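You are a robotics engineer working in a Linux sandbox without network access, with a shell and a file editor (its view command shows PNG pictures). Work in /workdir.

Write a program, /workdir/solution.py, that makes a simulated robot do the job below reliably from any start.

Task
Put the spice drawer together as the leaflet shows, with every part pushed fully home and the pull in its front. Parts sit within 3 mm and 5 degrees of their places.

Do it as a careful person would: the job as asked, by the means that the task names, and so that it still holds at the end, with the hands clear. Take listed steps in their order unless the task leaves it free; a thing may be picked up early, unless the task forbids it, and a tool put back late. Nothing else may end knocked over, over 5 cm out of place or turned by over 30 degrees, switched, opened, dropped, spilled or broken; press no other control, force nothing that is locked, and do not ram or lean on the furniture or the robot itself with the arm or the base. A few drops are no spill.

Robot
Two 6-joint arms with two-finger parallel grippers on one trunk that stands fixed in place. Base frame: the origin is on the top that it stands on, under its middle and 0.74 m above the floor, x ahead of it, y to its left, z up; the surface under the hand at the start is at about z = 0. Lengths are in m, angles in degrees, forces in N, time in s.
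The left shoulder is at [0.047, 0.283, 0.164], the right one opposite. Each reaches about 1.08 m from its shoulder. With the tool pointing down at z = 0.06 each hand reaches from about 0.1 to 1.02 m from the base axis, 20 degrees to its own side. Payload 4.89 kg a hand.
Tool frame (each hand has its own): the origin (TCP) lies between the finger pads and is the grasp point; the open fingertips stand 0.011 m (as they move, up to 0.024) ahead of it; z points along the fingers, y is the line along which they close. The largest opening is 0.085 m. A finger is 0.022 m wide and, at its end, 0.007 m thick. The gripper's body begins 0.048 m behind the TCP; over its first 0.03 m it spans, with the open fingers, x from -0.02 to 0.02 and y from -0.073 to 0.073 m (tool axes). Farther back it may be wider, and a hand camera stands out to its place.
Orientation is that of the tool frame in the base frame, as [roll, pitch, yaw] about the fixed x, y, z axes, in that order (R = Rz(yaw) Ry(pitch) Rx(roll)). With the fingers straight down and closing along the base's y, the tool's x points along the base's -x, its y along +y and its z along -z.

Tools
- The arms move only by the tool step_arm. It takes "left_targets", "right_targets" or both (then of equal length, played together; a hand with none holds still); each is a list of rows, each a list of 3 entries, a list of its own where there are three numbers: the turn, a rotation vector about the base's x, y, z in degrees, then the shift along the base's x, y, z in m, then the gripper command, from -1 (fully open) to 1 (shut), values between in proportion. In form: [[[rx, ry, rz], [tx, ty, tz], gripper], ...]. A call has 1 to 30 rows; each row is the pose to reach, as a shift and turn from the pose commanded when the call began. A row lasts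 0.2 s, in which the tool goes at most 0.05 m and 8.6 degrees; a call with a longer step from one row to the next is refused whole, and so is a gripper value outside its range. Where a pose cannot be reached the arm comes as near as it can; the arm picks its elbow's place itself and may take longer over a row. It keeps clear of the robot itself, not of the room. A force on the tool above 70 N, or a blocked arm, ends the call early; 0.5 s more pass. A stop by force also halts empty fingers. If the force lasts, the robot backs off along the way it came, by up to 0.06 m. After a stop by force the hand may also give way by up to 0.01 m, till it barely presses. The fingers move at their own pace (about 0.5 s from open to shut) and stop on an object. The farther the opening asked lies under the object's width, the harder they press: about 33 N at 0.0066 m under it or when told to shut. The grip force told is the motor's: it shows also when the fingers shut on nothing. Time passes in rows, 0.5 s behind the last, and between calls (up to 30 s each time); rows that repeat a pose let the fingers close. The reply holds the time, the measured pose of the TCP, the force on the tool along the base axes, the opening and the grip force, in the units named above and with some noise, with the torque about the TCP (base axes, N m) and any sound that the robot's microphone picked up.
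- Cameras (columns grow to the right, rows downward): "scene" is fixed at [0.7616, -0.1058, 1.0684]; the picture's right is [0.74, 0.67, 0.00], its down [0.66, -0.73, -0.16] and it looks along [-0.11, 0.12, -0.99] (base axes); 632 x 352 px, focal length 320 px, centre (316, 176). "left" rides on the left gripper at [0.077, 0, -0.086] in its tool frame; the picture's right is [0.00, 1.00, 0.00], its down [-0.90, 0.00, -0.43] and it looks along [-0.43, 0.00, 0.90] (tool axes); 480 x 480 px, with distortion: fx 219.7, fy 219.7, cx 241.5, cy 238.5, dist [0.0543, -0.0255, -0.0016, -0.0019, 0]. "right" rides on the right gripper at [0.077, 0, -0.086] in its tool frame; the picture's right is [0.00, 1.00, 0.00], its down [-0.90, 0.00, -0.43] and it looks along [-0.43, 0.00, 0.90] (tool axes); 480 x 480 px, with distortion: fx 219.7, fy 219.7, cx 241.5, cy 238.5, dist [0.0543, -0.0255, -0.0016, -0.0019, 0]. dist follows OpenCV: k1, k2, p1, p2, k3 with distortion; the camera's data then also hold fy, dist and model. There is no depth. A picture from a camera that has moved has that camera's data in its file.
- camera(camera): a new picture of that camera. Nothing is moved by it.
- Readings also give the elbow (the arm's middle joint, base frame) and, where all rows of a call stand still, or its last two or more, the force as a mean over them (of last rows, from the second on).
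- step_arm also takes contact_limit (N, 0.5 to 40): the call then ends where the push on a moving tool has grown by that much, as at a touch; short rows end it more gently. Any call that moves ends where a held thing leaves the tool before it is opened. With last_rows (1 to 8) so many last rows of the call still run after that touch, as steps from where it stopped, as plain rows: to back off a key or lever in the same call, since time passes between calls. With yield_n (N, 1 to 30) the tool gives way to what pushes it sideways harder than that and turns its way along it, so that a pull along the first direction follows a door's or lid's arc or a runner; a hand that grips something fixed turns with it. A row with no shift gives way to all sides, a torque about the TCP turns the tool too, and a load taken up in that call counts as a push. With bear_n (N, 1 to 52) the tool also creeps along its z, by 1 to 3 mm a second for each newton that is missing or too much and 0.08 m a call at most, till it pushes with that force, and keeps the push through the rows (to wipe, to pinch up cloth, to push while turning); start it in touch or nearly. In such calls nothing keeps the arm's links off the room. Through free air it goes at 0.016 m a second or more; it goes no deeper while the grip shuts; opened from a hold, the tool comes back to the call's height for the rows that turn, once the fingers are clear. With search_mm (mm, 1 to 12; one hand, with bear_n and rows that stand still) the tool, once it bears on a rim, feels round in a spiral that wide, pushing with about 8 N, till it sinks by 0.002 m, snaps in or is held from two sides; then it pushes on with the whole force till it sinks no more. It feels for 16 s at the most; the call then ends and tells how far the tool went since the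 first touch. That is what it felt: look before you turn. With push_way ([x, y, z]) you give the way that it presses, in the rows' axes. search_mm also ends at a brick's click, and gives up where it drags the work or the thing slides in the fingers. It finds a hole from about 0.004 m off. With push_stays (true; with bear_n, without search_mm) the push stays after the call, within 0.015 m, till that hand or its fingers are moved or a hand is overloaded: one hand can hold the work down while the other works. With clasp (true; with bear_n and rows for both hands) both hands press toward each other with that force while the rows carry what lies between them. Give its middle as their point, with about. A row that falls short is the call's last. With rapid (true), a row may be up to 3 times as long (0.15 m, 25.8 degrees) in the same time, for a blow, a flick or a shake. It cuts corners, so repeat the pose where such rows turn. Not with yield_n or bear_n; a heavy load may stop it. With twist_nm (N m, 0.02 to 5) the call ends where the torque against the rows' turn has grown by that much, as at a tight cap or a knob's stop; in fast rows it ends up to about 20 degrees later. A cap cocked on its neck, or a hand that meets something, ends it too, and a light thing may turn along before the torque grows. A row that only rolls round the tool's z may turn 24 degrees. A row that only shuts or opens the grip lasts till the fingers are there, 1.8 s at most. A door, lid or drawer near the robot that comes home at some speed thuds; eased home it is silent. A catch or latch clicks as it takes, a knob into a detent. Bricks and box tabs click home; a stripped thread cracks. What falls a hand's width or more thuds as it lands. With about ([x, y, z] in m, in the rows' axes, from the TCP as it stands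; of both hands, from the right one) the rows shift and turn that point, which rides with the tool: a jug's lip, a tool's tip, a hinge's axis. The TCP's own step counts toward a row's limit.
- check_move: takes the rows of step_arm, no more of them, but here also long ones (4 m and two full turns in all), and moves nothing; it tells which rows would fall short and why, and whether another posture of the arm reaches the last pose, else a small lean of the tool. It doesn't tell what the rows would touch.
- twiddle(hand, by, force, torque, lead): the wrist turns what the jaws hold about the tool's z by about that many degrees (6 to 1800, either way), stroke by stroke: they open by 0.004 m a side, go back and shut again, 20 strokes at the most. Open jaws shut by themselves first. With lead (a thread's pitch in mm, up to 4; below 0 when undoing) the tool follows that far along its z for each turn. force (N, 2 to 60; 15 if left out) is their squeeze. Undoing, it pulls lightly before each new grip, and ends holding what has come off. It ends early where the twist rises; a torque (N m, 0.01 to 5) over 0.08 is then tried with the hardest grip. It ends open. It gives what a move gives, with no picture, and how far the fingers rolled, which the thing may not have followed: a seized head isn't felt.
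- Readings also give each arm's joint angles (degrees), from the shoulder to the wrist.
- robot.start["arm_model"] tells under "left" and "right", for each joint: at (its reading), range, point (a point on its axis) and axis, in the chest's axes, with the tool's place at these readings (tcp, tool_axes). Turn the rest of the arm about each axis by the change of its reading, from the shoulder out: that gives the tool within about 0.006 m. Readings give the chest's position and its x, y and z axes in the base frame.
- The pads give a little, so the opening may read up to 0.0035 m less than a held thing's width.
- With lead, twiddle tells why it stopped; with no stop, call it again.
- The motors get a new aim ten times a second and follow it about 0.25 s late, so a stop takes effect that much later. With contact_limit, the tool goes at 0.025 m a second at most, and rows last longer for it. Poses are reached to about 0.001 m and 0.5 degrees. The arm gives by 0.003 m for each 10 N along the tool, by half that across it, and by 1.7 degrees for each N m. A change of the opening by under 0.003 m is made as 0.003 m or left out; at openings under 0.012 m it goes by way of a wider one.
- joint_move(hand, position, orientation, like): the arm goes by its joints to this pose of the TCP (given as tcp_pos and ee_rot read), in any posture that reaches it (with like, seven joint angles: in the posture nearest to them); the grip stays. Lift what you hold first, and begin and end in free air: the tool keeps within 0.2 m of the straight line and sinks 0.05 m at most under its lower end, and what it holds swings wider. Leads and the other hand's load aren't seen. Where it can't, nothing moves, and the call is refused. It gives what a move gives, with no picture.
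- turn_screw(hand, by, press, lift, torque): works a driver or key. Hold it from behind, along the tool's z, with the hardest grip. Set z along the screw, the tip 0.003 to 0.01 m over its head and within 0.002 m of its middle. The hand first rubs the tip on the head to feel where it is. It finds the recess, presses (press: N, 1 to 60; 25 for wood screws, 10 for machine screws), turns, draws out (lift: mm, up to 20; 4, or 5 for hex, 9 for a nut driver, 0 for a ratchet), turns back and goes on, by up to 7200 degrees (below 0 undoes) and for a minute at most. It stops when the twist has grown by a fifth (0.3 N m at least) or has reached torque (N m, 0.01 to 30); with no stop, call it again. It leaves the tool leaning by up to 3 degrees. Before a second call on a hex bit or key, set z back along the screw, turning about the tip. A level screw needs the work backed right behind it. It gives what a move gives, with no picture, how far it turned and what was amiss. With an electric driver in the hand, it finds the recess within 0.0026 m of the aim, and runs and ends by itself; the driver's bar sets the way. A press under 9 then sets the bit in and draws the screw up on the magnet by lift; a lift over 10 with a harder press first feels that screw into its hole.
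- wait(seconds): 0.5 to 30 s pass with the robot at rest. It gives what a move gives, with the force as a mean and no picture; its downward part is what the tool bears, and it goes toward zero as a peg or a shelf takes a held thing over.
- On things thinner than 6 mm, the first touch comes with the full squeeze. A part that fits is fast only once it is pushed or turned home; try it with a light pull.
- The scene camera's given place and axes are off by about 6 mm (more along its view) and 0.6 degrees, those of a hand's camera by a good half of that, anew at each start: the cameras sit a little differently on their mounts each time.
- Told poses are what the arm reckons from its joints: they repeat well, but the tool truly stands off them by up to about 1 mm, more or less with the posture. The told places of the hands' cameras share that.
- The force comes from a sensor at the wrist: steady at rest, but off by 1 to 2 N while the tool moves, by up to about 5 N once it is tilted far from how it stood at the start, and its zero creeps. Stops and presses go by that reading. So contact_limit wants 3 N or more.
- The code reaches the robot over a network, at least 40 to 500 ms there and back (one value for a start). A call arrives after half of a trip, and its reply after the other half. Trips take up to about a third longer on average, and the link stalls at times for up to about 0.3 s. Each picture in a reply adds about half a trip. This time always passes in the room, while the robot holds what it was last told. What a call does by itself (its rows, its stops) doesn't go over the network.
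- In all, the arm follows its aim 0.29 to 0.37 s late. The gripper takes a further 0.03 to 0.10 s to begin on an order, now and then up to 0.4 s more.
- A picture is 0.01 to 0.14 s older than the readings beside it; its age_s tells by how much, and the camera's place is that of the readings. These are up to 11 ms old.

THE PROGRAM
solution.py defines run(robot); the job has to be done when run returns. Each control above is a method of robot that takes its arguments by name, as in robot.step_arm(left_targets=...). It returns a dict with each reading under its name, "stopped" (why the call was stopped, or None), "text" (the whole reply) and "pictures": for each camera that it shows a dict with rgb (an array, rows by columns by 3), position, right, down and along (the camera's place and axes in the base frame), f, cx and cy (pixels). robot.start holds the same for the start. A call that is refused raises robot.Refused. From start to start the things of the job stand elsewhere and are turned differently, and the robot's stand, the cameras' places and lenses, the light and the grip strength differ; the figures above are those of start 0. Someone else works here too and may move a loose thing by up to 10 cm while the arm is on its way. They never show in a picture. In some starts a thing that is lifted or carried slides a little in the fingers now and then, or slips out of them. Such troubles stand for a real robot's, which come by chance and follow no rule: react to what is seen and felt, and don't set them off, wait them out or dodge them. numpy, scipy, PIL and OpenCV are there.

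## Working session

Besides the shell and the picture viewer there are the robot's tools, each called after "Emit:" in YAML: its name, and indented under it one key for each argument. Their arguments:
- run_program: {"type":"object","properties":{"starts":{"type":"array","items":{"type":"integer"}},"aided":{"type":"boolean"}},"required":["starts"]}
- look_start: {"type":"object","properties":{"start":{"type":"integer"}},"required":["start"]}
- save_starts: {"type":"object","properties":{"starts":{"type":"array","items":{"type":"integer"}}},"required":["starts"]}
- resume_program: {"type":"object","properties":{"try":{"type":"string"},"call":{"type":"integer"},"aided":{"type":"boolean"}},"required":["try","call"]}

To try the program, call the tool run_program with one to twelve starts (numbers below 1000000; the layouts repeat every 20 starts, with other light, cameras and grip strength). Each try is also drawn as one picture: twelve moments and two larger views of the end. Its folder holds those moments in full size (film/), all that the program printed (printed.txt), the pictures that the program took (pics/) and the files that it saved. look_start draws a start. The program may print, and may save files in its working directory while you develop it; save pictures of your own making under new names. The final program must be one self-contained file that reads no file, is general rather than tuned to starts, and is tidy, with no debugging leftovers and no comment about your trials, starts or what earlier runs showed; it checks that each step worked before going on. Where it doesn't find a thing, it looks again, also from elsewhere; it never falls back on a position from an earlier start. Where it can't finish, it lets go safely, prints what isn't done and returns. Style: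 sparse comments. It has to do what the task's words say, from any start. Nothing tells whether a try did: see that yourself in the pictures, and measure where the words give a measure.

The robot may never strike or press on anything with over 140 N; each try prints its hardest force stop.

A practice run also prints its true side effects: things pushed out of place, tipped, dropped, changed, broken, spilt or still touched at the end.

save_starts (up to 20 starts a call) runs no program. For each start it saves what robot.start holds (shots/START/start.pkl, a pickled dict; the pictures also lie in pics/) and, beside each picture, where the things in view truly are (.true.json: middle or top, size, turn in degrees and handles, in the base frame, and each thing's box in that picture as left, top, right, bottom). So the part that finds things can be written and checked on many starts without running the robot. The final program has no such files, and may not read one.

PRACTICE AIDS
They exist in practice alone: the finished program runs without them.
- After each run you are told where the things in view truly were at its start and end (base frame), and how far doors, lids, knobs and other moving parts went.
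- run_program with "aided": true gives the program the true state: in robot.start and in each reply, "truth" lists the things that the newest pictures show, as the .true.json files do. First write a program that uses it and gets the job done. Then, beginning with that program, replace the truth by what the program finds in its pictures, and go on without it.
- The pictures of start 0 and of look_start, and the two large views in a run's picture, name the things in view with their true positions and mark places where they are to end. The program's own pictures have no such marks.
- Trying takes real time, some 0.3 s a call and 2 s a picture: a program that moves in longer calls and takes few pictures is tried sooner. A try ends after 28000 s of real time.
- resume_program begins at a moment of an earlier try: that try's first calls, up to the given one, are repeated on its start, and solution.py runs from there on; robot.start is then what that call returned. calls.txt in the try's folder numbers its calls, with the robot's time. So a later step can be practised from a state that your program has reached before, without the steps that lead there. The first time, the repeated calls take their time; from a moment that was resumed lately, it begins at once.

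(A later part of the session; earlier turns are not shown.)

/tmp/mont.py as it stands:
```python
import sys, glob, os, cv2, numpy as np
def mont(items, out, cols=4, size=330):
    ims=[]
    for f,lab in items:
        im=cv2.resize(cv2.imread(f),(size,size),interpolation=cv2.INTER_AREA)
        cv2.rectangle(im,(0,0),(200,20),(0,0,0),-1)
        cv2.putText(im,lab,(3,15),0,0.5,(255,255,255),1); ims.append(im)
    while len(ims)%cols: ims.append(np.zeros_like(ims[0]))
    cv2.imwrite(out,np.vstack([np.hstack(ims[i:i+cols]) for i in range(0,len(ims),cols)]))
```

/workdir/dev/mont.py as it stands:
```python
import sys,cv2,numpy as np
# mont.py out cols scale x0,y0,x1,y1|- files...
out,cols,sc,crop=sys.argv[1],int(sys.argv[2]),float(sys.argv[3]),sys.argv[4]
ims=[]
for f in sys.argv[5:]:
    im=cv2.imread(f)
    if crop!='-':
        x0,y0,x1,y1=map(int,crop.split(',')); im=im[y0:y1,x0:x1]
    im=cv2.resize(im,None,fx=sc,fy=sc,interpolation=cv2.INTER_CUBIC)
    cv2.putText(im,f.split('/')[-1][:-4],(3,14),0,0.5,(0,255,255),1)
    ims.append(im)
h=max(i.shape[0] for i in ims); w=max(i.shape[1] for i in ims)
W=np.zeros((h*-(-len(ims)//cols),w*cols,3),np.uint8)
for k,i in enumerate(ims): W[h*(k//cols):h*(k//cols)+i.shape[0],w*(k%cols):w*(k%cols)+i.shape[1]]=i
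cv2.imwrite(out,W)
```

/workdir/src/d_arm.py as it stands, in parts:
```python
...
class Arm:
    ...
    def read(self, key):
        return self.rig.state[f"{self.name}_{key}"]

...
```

```bash
cd /workdir; python3 - <<'EOF'
s=open('/tmp/ends.py').read()
head,tail=s.split('E = {')[0], s[s.index('nom = '):]
E='''E = {
240: [(525,-11,35,89),(529,104,35,88),(582,45,17,88),(534,47,17,88),(486,48,17,88),(456,49,35,88),(534,46,38,-2),(533,46,38,-92),(632,43,40,89)],
241: [(527,-10,35,90),(528,105,35,89),(486,49,17,90),(582,48,17,90),(534,48,17,90),(457,47,35,90),(534,47,38,0),(534,47,38,-90),(634,48,40,93)],
242: [(527,-64,35,91),(525,51,35,91),(533,-6,17,-89),(581,-5,17,-89),(485,-7,17,-89),(455,-8,35,91),(532,-7,38,1),(532,-7,38,-89),(631,-4,40,92)],
243: [(525,-10,35,88),(528,104,35,88),(533,47,17,88),(582,45,17,88),(485,48,17,88),(456,48,35,88),(533,46,38,-1),(533,46,38,-92),(632,44,40,89)],
246: [(453,-57,35,134),(374,25,35,134),(453,22,17,-46),(418,-11,17,-46),(383,-44,17,134),(362,-65,35,134),(418,-11,38,-136),(418,-11,38,-46),(489,57,40,135)],
249: [(529,-11,35,90),(528,103,35,90),(584,46,17,90),(535,45,17,90),(487,46,17,90),(458,46,35,90),(535,46,38,0),(535,45,38,-90),(634,46,40,91)],
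251: [(528,-114,35,92),(525,1,35,91),(582,-55,17,-89),(534,-56,17,-88),(485,-57,17,-88),(456,-58,35,91),(533,-57,38,-179),(533,-57,38,92),(632,-55,40,92)],
254: [(526,-13,35,90),(527,102,35,89),(485,45,17,89),(582,43,17,89),(534,45,17,89),(456,44,35,89),(533,44,38,0),(533,43,38,-91),(632,43,40,90)],
255: [(525,-15,35,93),(519,99,35,93),(481,40,17,93),(576,45,17,93),(529,42,17,93),(451,38,35,93),(528,42,38,3),(528,42,38,-87),(626,48,40,94)],
257: [(528,41,35,88),(532,155,35,88),(536,98,17,88),(584,97,17,88),(488,100,17,88),(459,101,35,88),(536,98,38,-2),(536,98,38,-92),(635,95,40,89)],
258: [(527,-9,35,88),(530,105,35,88),(487,49,17,88),(583,46,17,88),(535,48,17,88),(457,50,35,88),(535,48,38,-2),(535,48,38,-92),(633,45,40,89)],
259: [(526,-163,35,91),(523,-48,35,91),(531,-105,17,-89),(579,-104,17,-89),(483,-106,17,-89),(453,-106,35,91),(531,-105,38,-179),(531,-105,38,91),(629,-103,40,92)],
}
'''
exec(head+E+tail)
EOF
cat > /tmp/t2.py <<'EOF'
import sys, glob, os, re, cv2, numpy as np
sys.path.insert(0,'/tmp')
from mont import mont
items=[]
for d in sorted(glob.glob('/workdir/runs/068_*'))+['/workdir/runs/065_start231','/workdir/runs/065_start233']:
    fs=[f for f in sorted(glob.glob(d+'/pics/*.png')) if 'scene' not in f]
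    s=''.join('L' if 'left' in f else 'R' for f in fs)
    st=[m.end()-8 for m in re.finditer('L{4,}R{4}',s)][1:]
    print(d[-3:], [os.path.basename(fs[i]) for i in st], end='; ')
    for i in st:
        for j in (i-2,i-1,i+1,i+2,i+6):
            items.append((fs[j], d[-3:]+' '+os.path.basename(fs[j])[:-4]))
mont(items,'/workdir/v/rec068.png',5,290)
ims=[]
for d in sorted(glob.glob('/workdir/runs/068_*')):
    fs=sorted(glob.glob(d+'/film/*.png')); a,b=cv2.imread(fs[0]),cv2.imread(fs[-1])
    im=cv2.resize((a//2+b//2),(632,352)); cv2.putText(im,d[-3:],(5,25),0,0.8,(0,255,255),2); ims.append(im)
cv2.imwrite('/workdir/v/ends068.png',np.vstack([np.hstack(ims[i:i+3]) for i in range(0,12,3)]))
EOF
python3 /tmp/t2.py
```

```text
240 drawer turned  -1.9 worst miss 1.0 mm worst turn 0.9
241 drawer turned  -0.0 worst miss 1.9 mm worst turn 3.0
242 drawer turned   1.2 worst miss 1.1 mm worst turn 0.8
243 drawer turned  -1.5 worst miss 1.1 mm worst turn 0.5
246 drawer turned  43.8 worst miss 1.0 mm worst turn 1.2
249 drawer turned   0.1 worst miss 1.1 mm worst turn 0.9
251 drawer turned   1.1 worst miss 1.2 mm worst turn 0.9
254 drawer turned  -0.5 worst miss 1.2 mm worst turn 0.5
255 drawer turned   3.2 worst miss 1.1 mm worst turn 0.8
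257 drawer turned  -1.9 worst miss 1.2 mm worst turn 0.9
258 drawer turned  -1.6 worst miss 1.0 mm worst turn 0.6
259 drawer turned   1.2 worst miss 1.0 mm worst turn 0.8
240 []; 241 []; 242 ['282_left.png']; 243 []; 246 []; 249 []; 251 []; 254 ['076_left.png']; 255 []; 257 []; 258 []; 259 []; 231 ['076_left.png', '117_left.png']; 233 ['091_left.png', '179_left.png']; 
```

View /workdir/v/rec068.png

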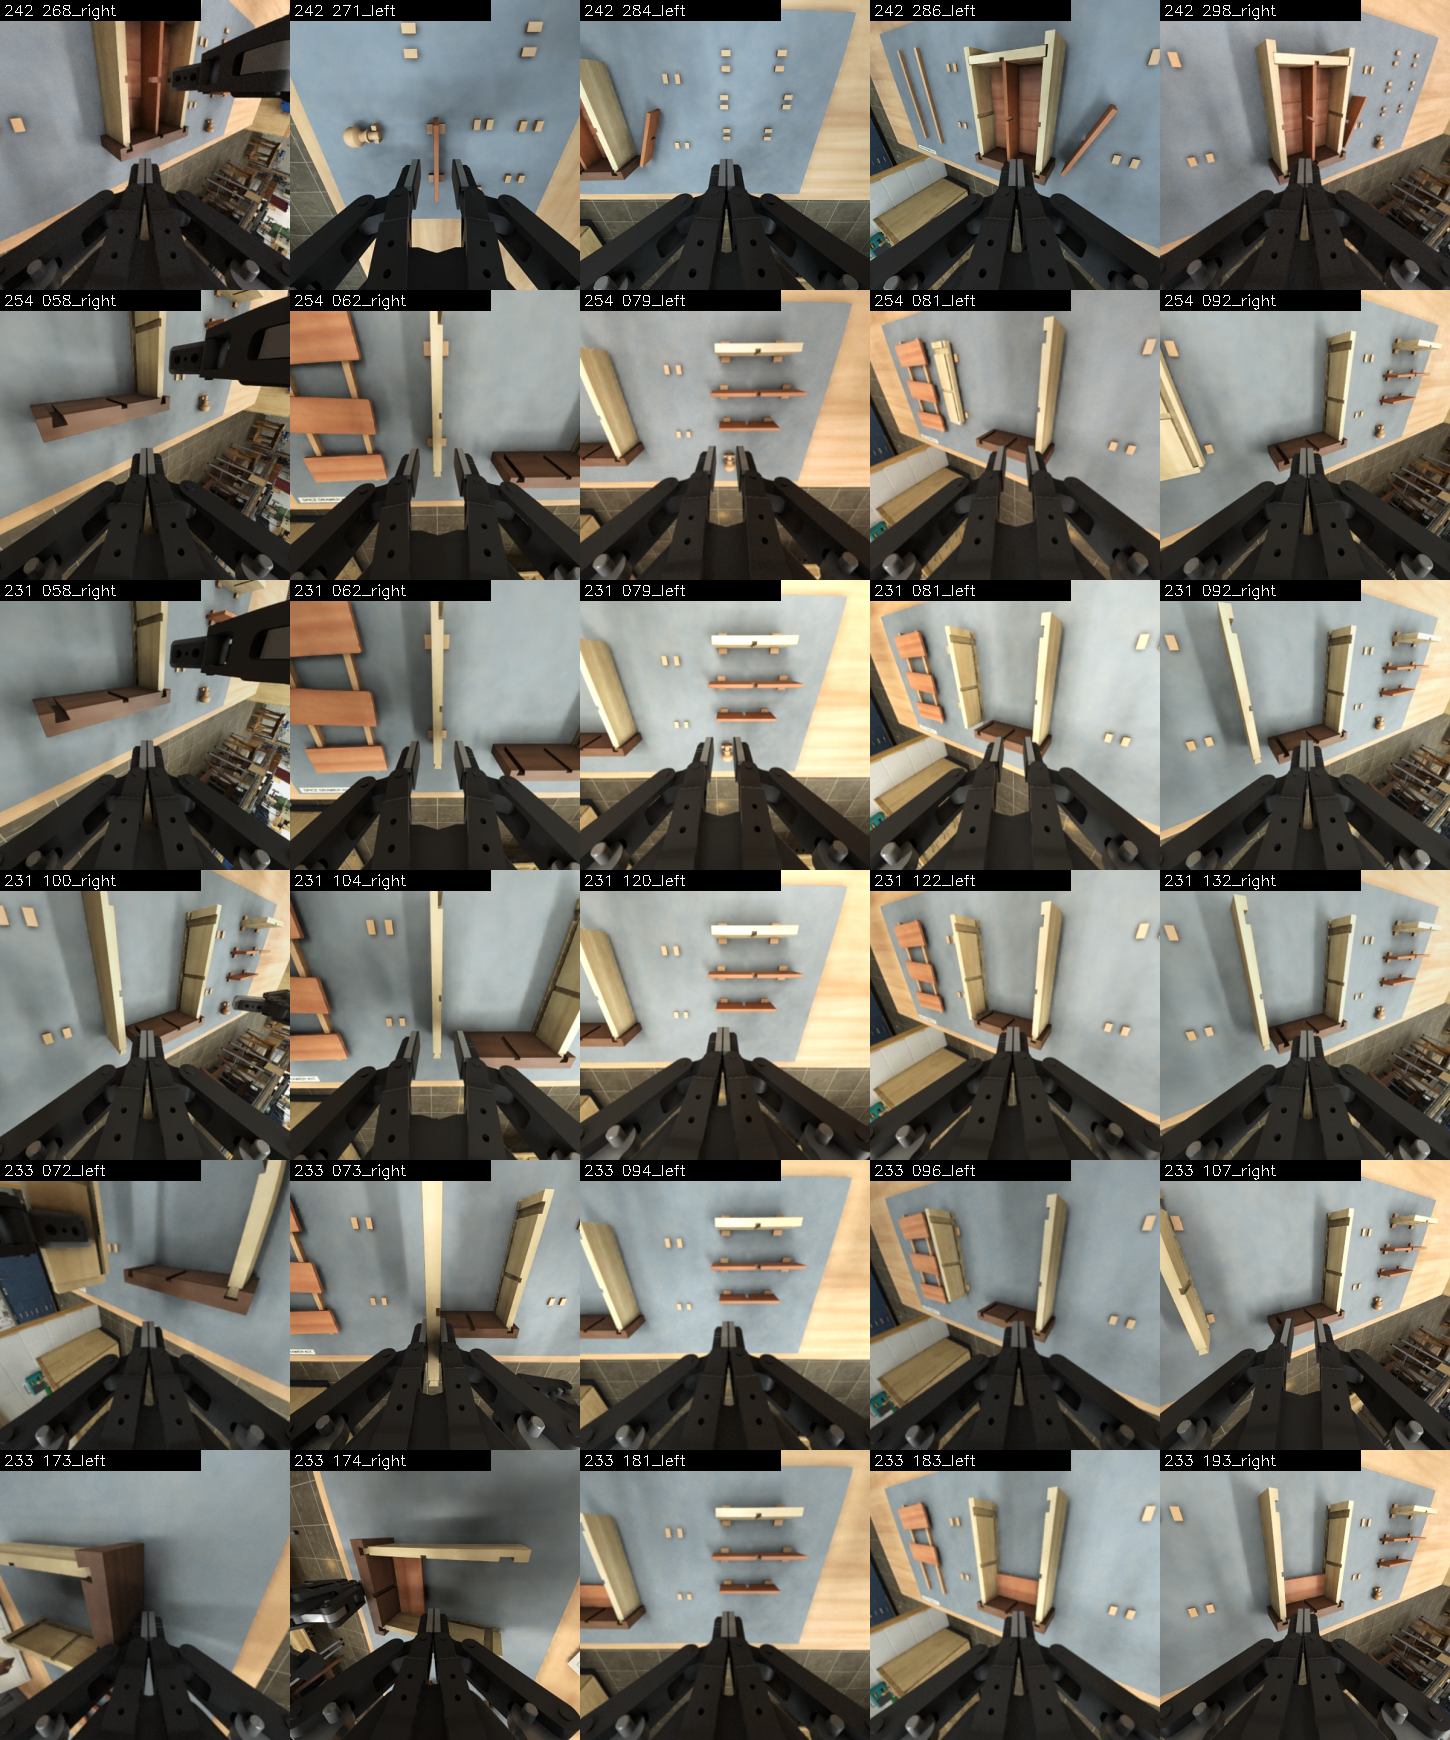

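View /workdir/v/ends068.png

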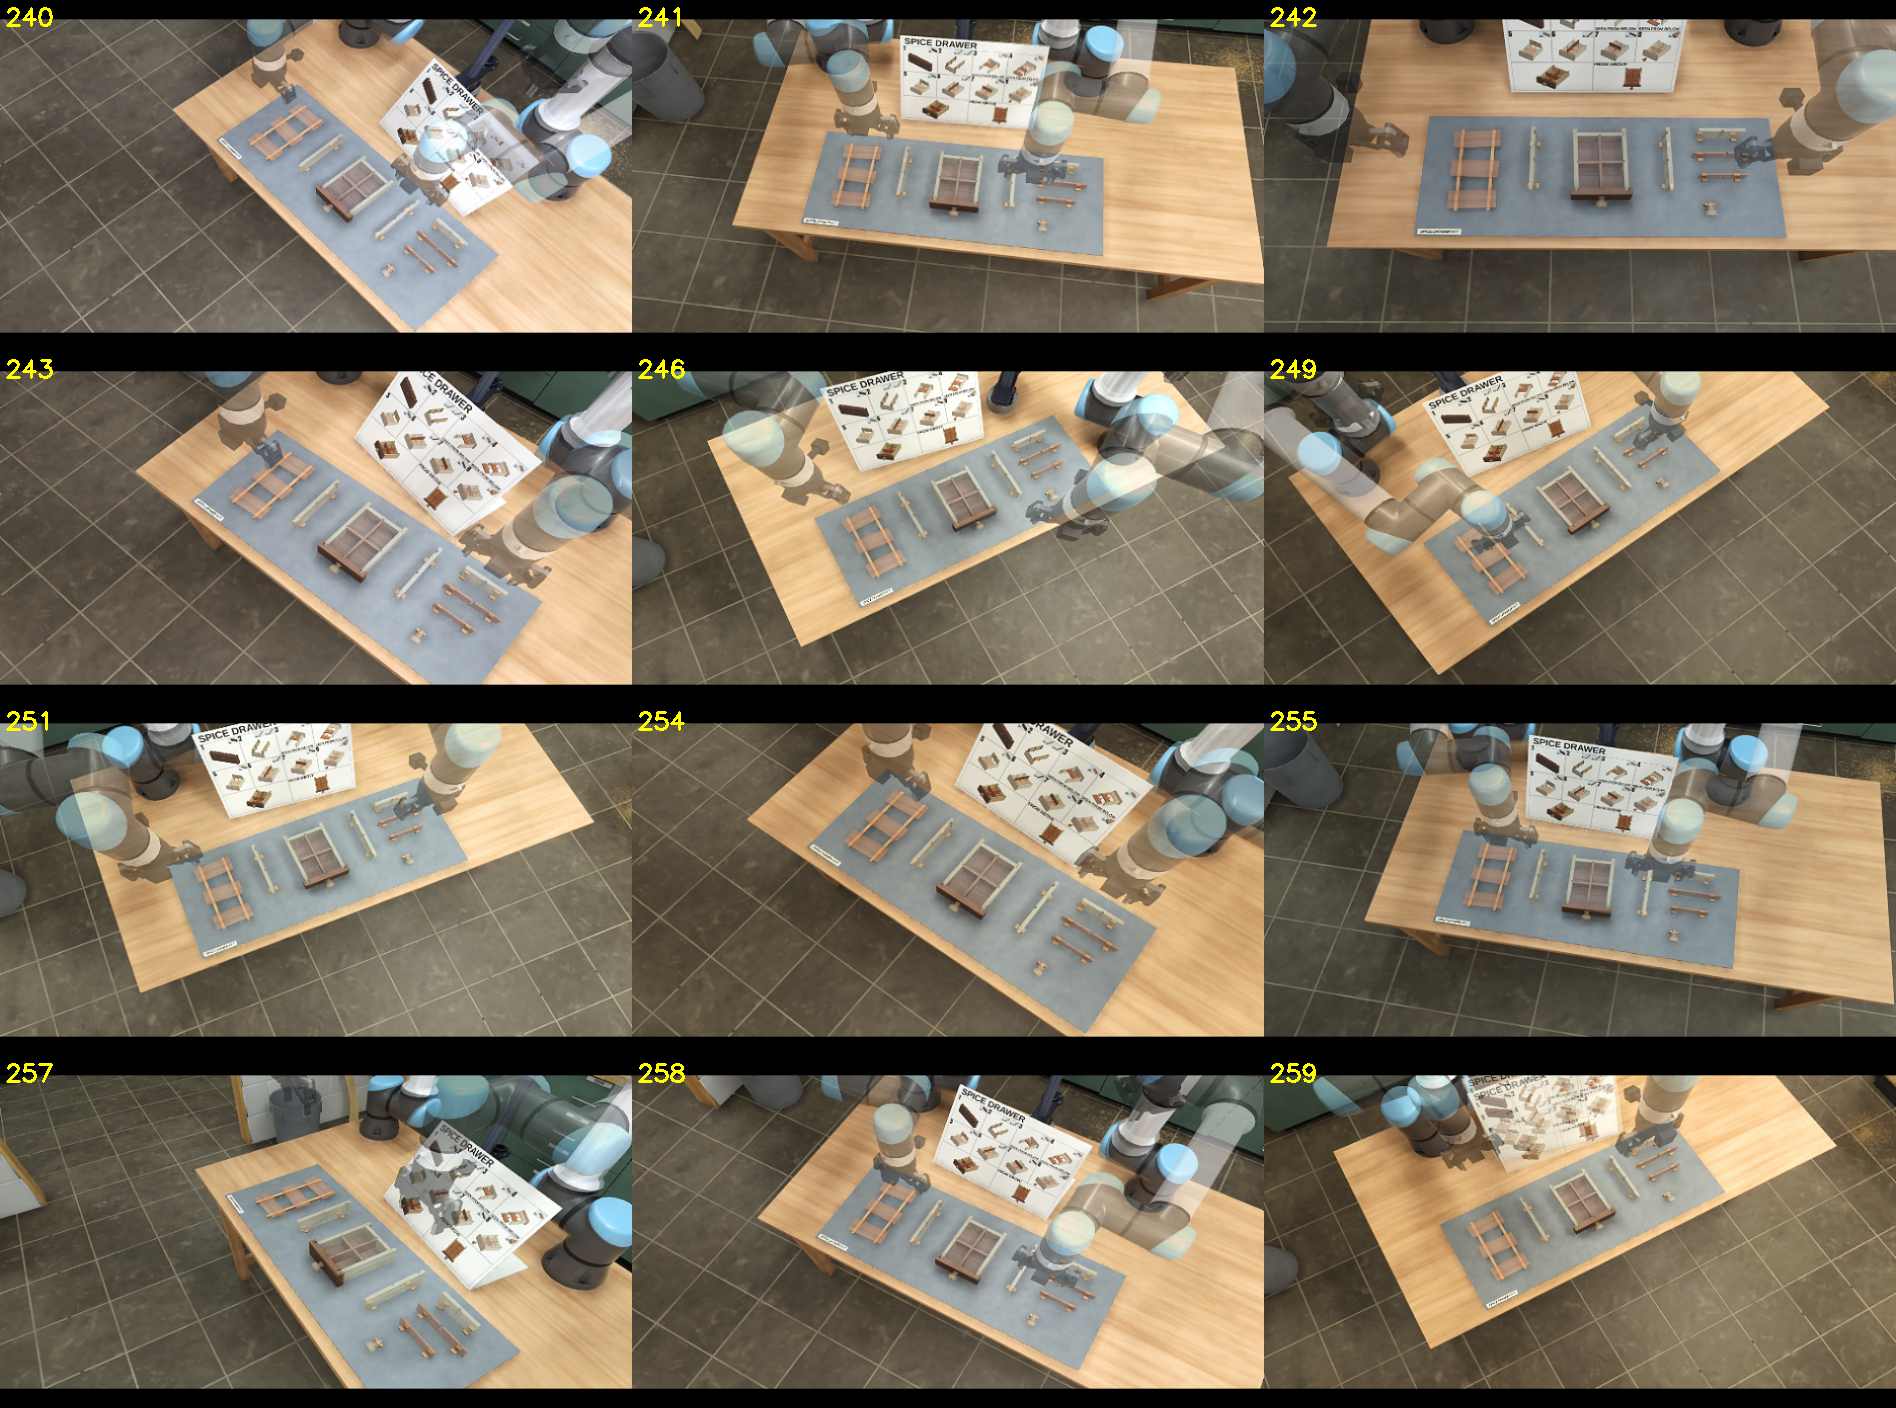

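```bash
cd /workdir; cmp solution.py runs/068_start259/solution.py && echo "solution.py is the file that ran the last twelve tries"; grep -n "^import\|^from" solution.py; grep -c "open(\|truth\|pickle\|imwrite" solution.py
```

```text
solution.py is the file that ran the last twelve tries
2:from functools import cache, cached_property
3:from itertools import product
5:import cv2
6:import numpy as np
7:from scipy.spatial import ConvexHull, cKDTree
8:from scipy.spatial.distance import cdist
9:from scipy.spatial.transform import Rotation
0
```

```bash
cd /workdir && cmp solution.py bak/solution_068.py && echo same && python3 -c "import ast;ast.parse(open('solution.py').read());print('parses')" && grep -nE "open\(|pickle|truth|imread|imwrite|np\.load|np\.save" solution.py; wc -l solution.py
```

```text
same
parses
1673 solution.py
```

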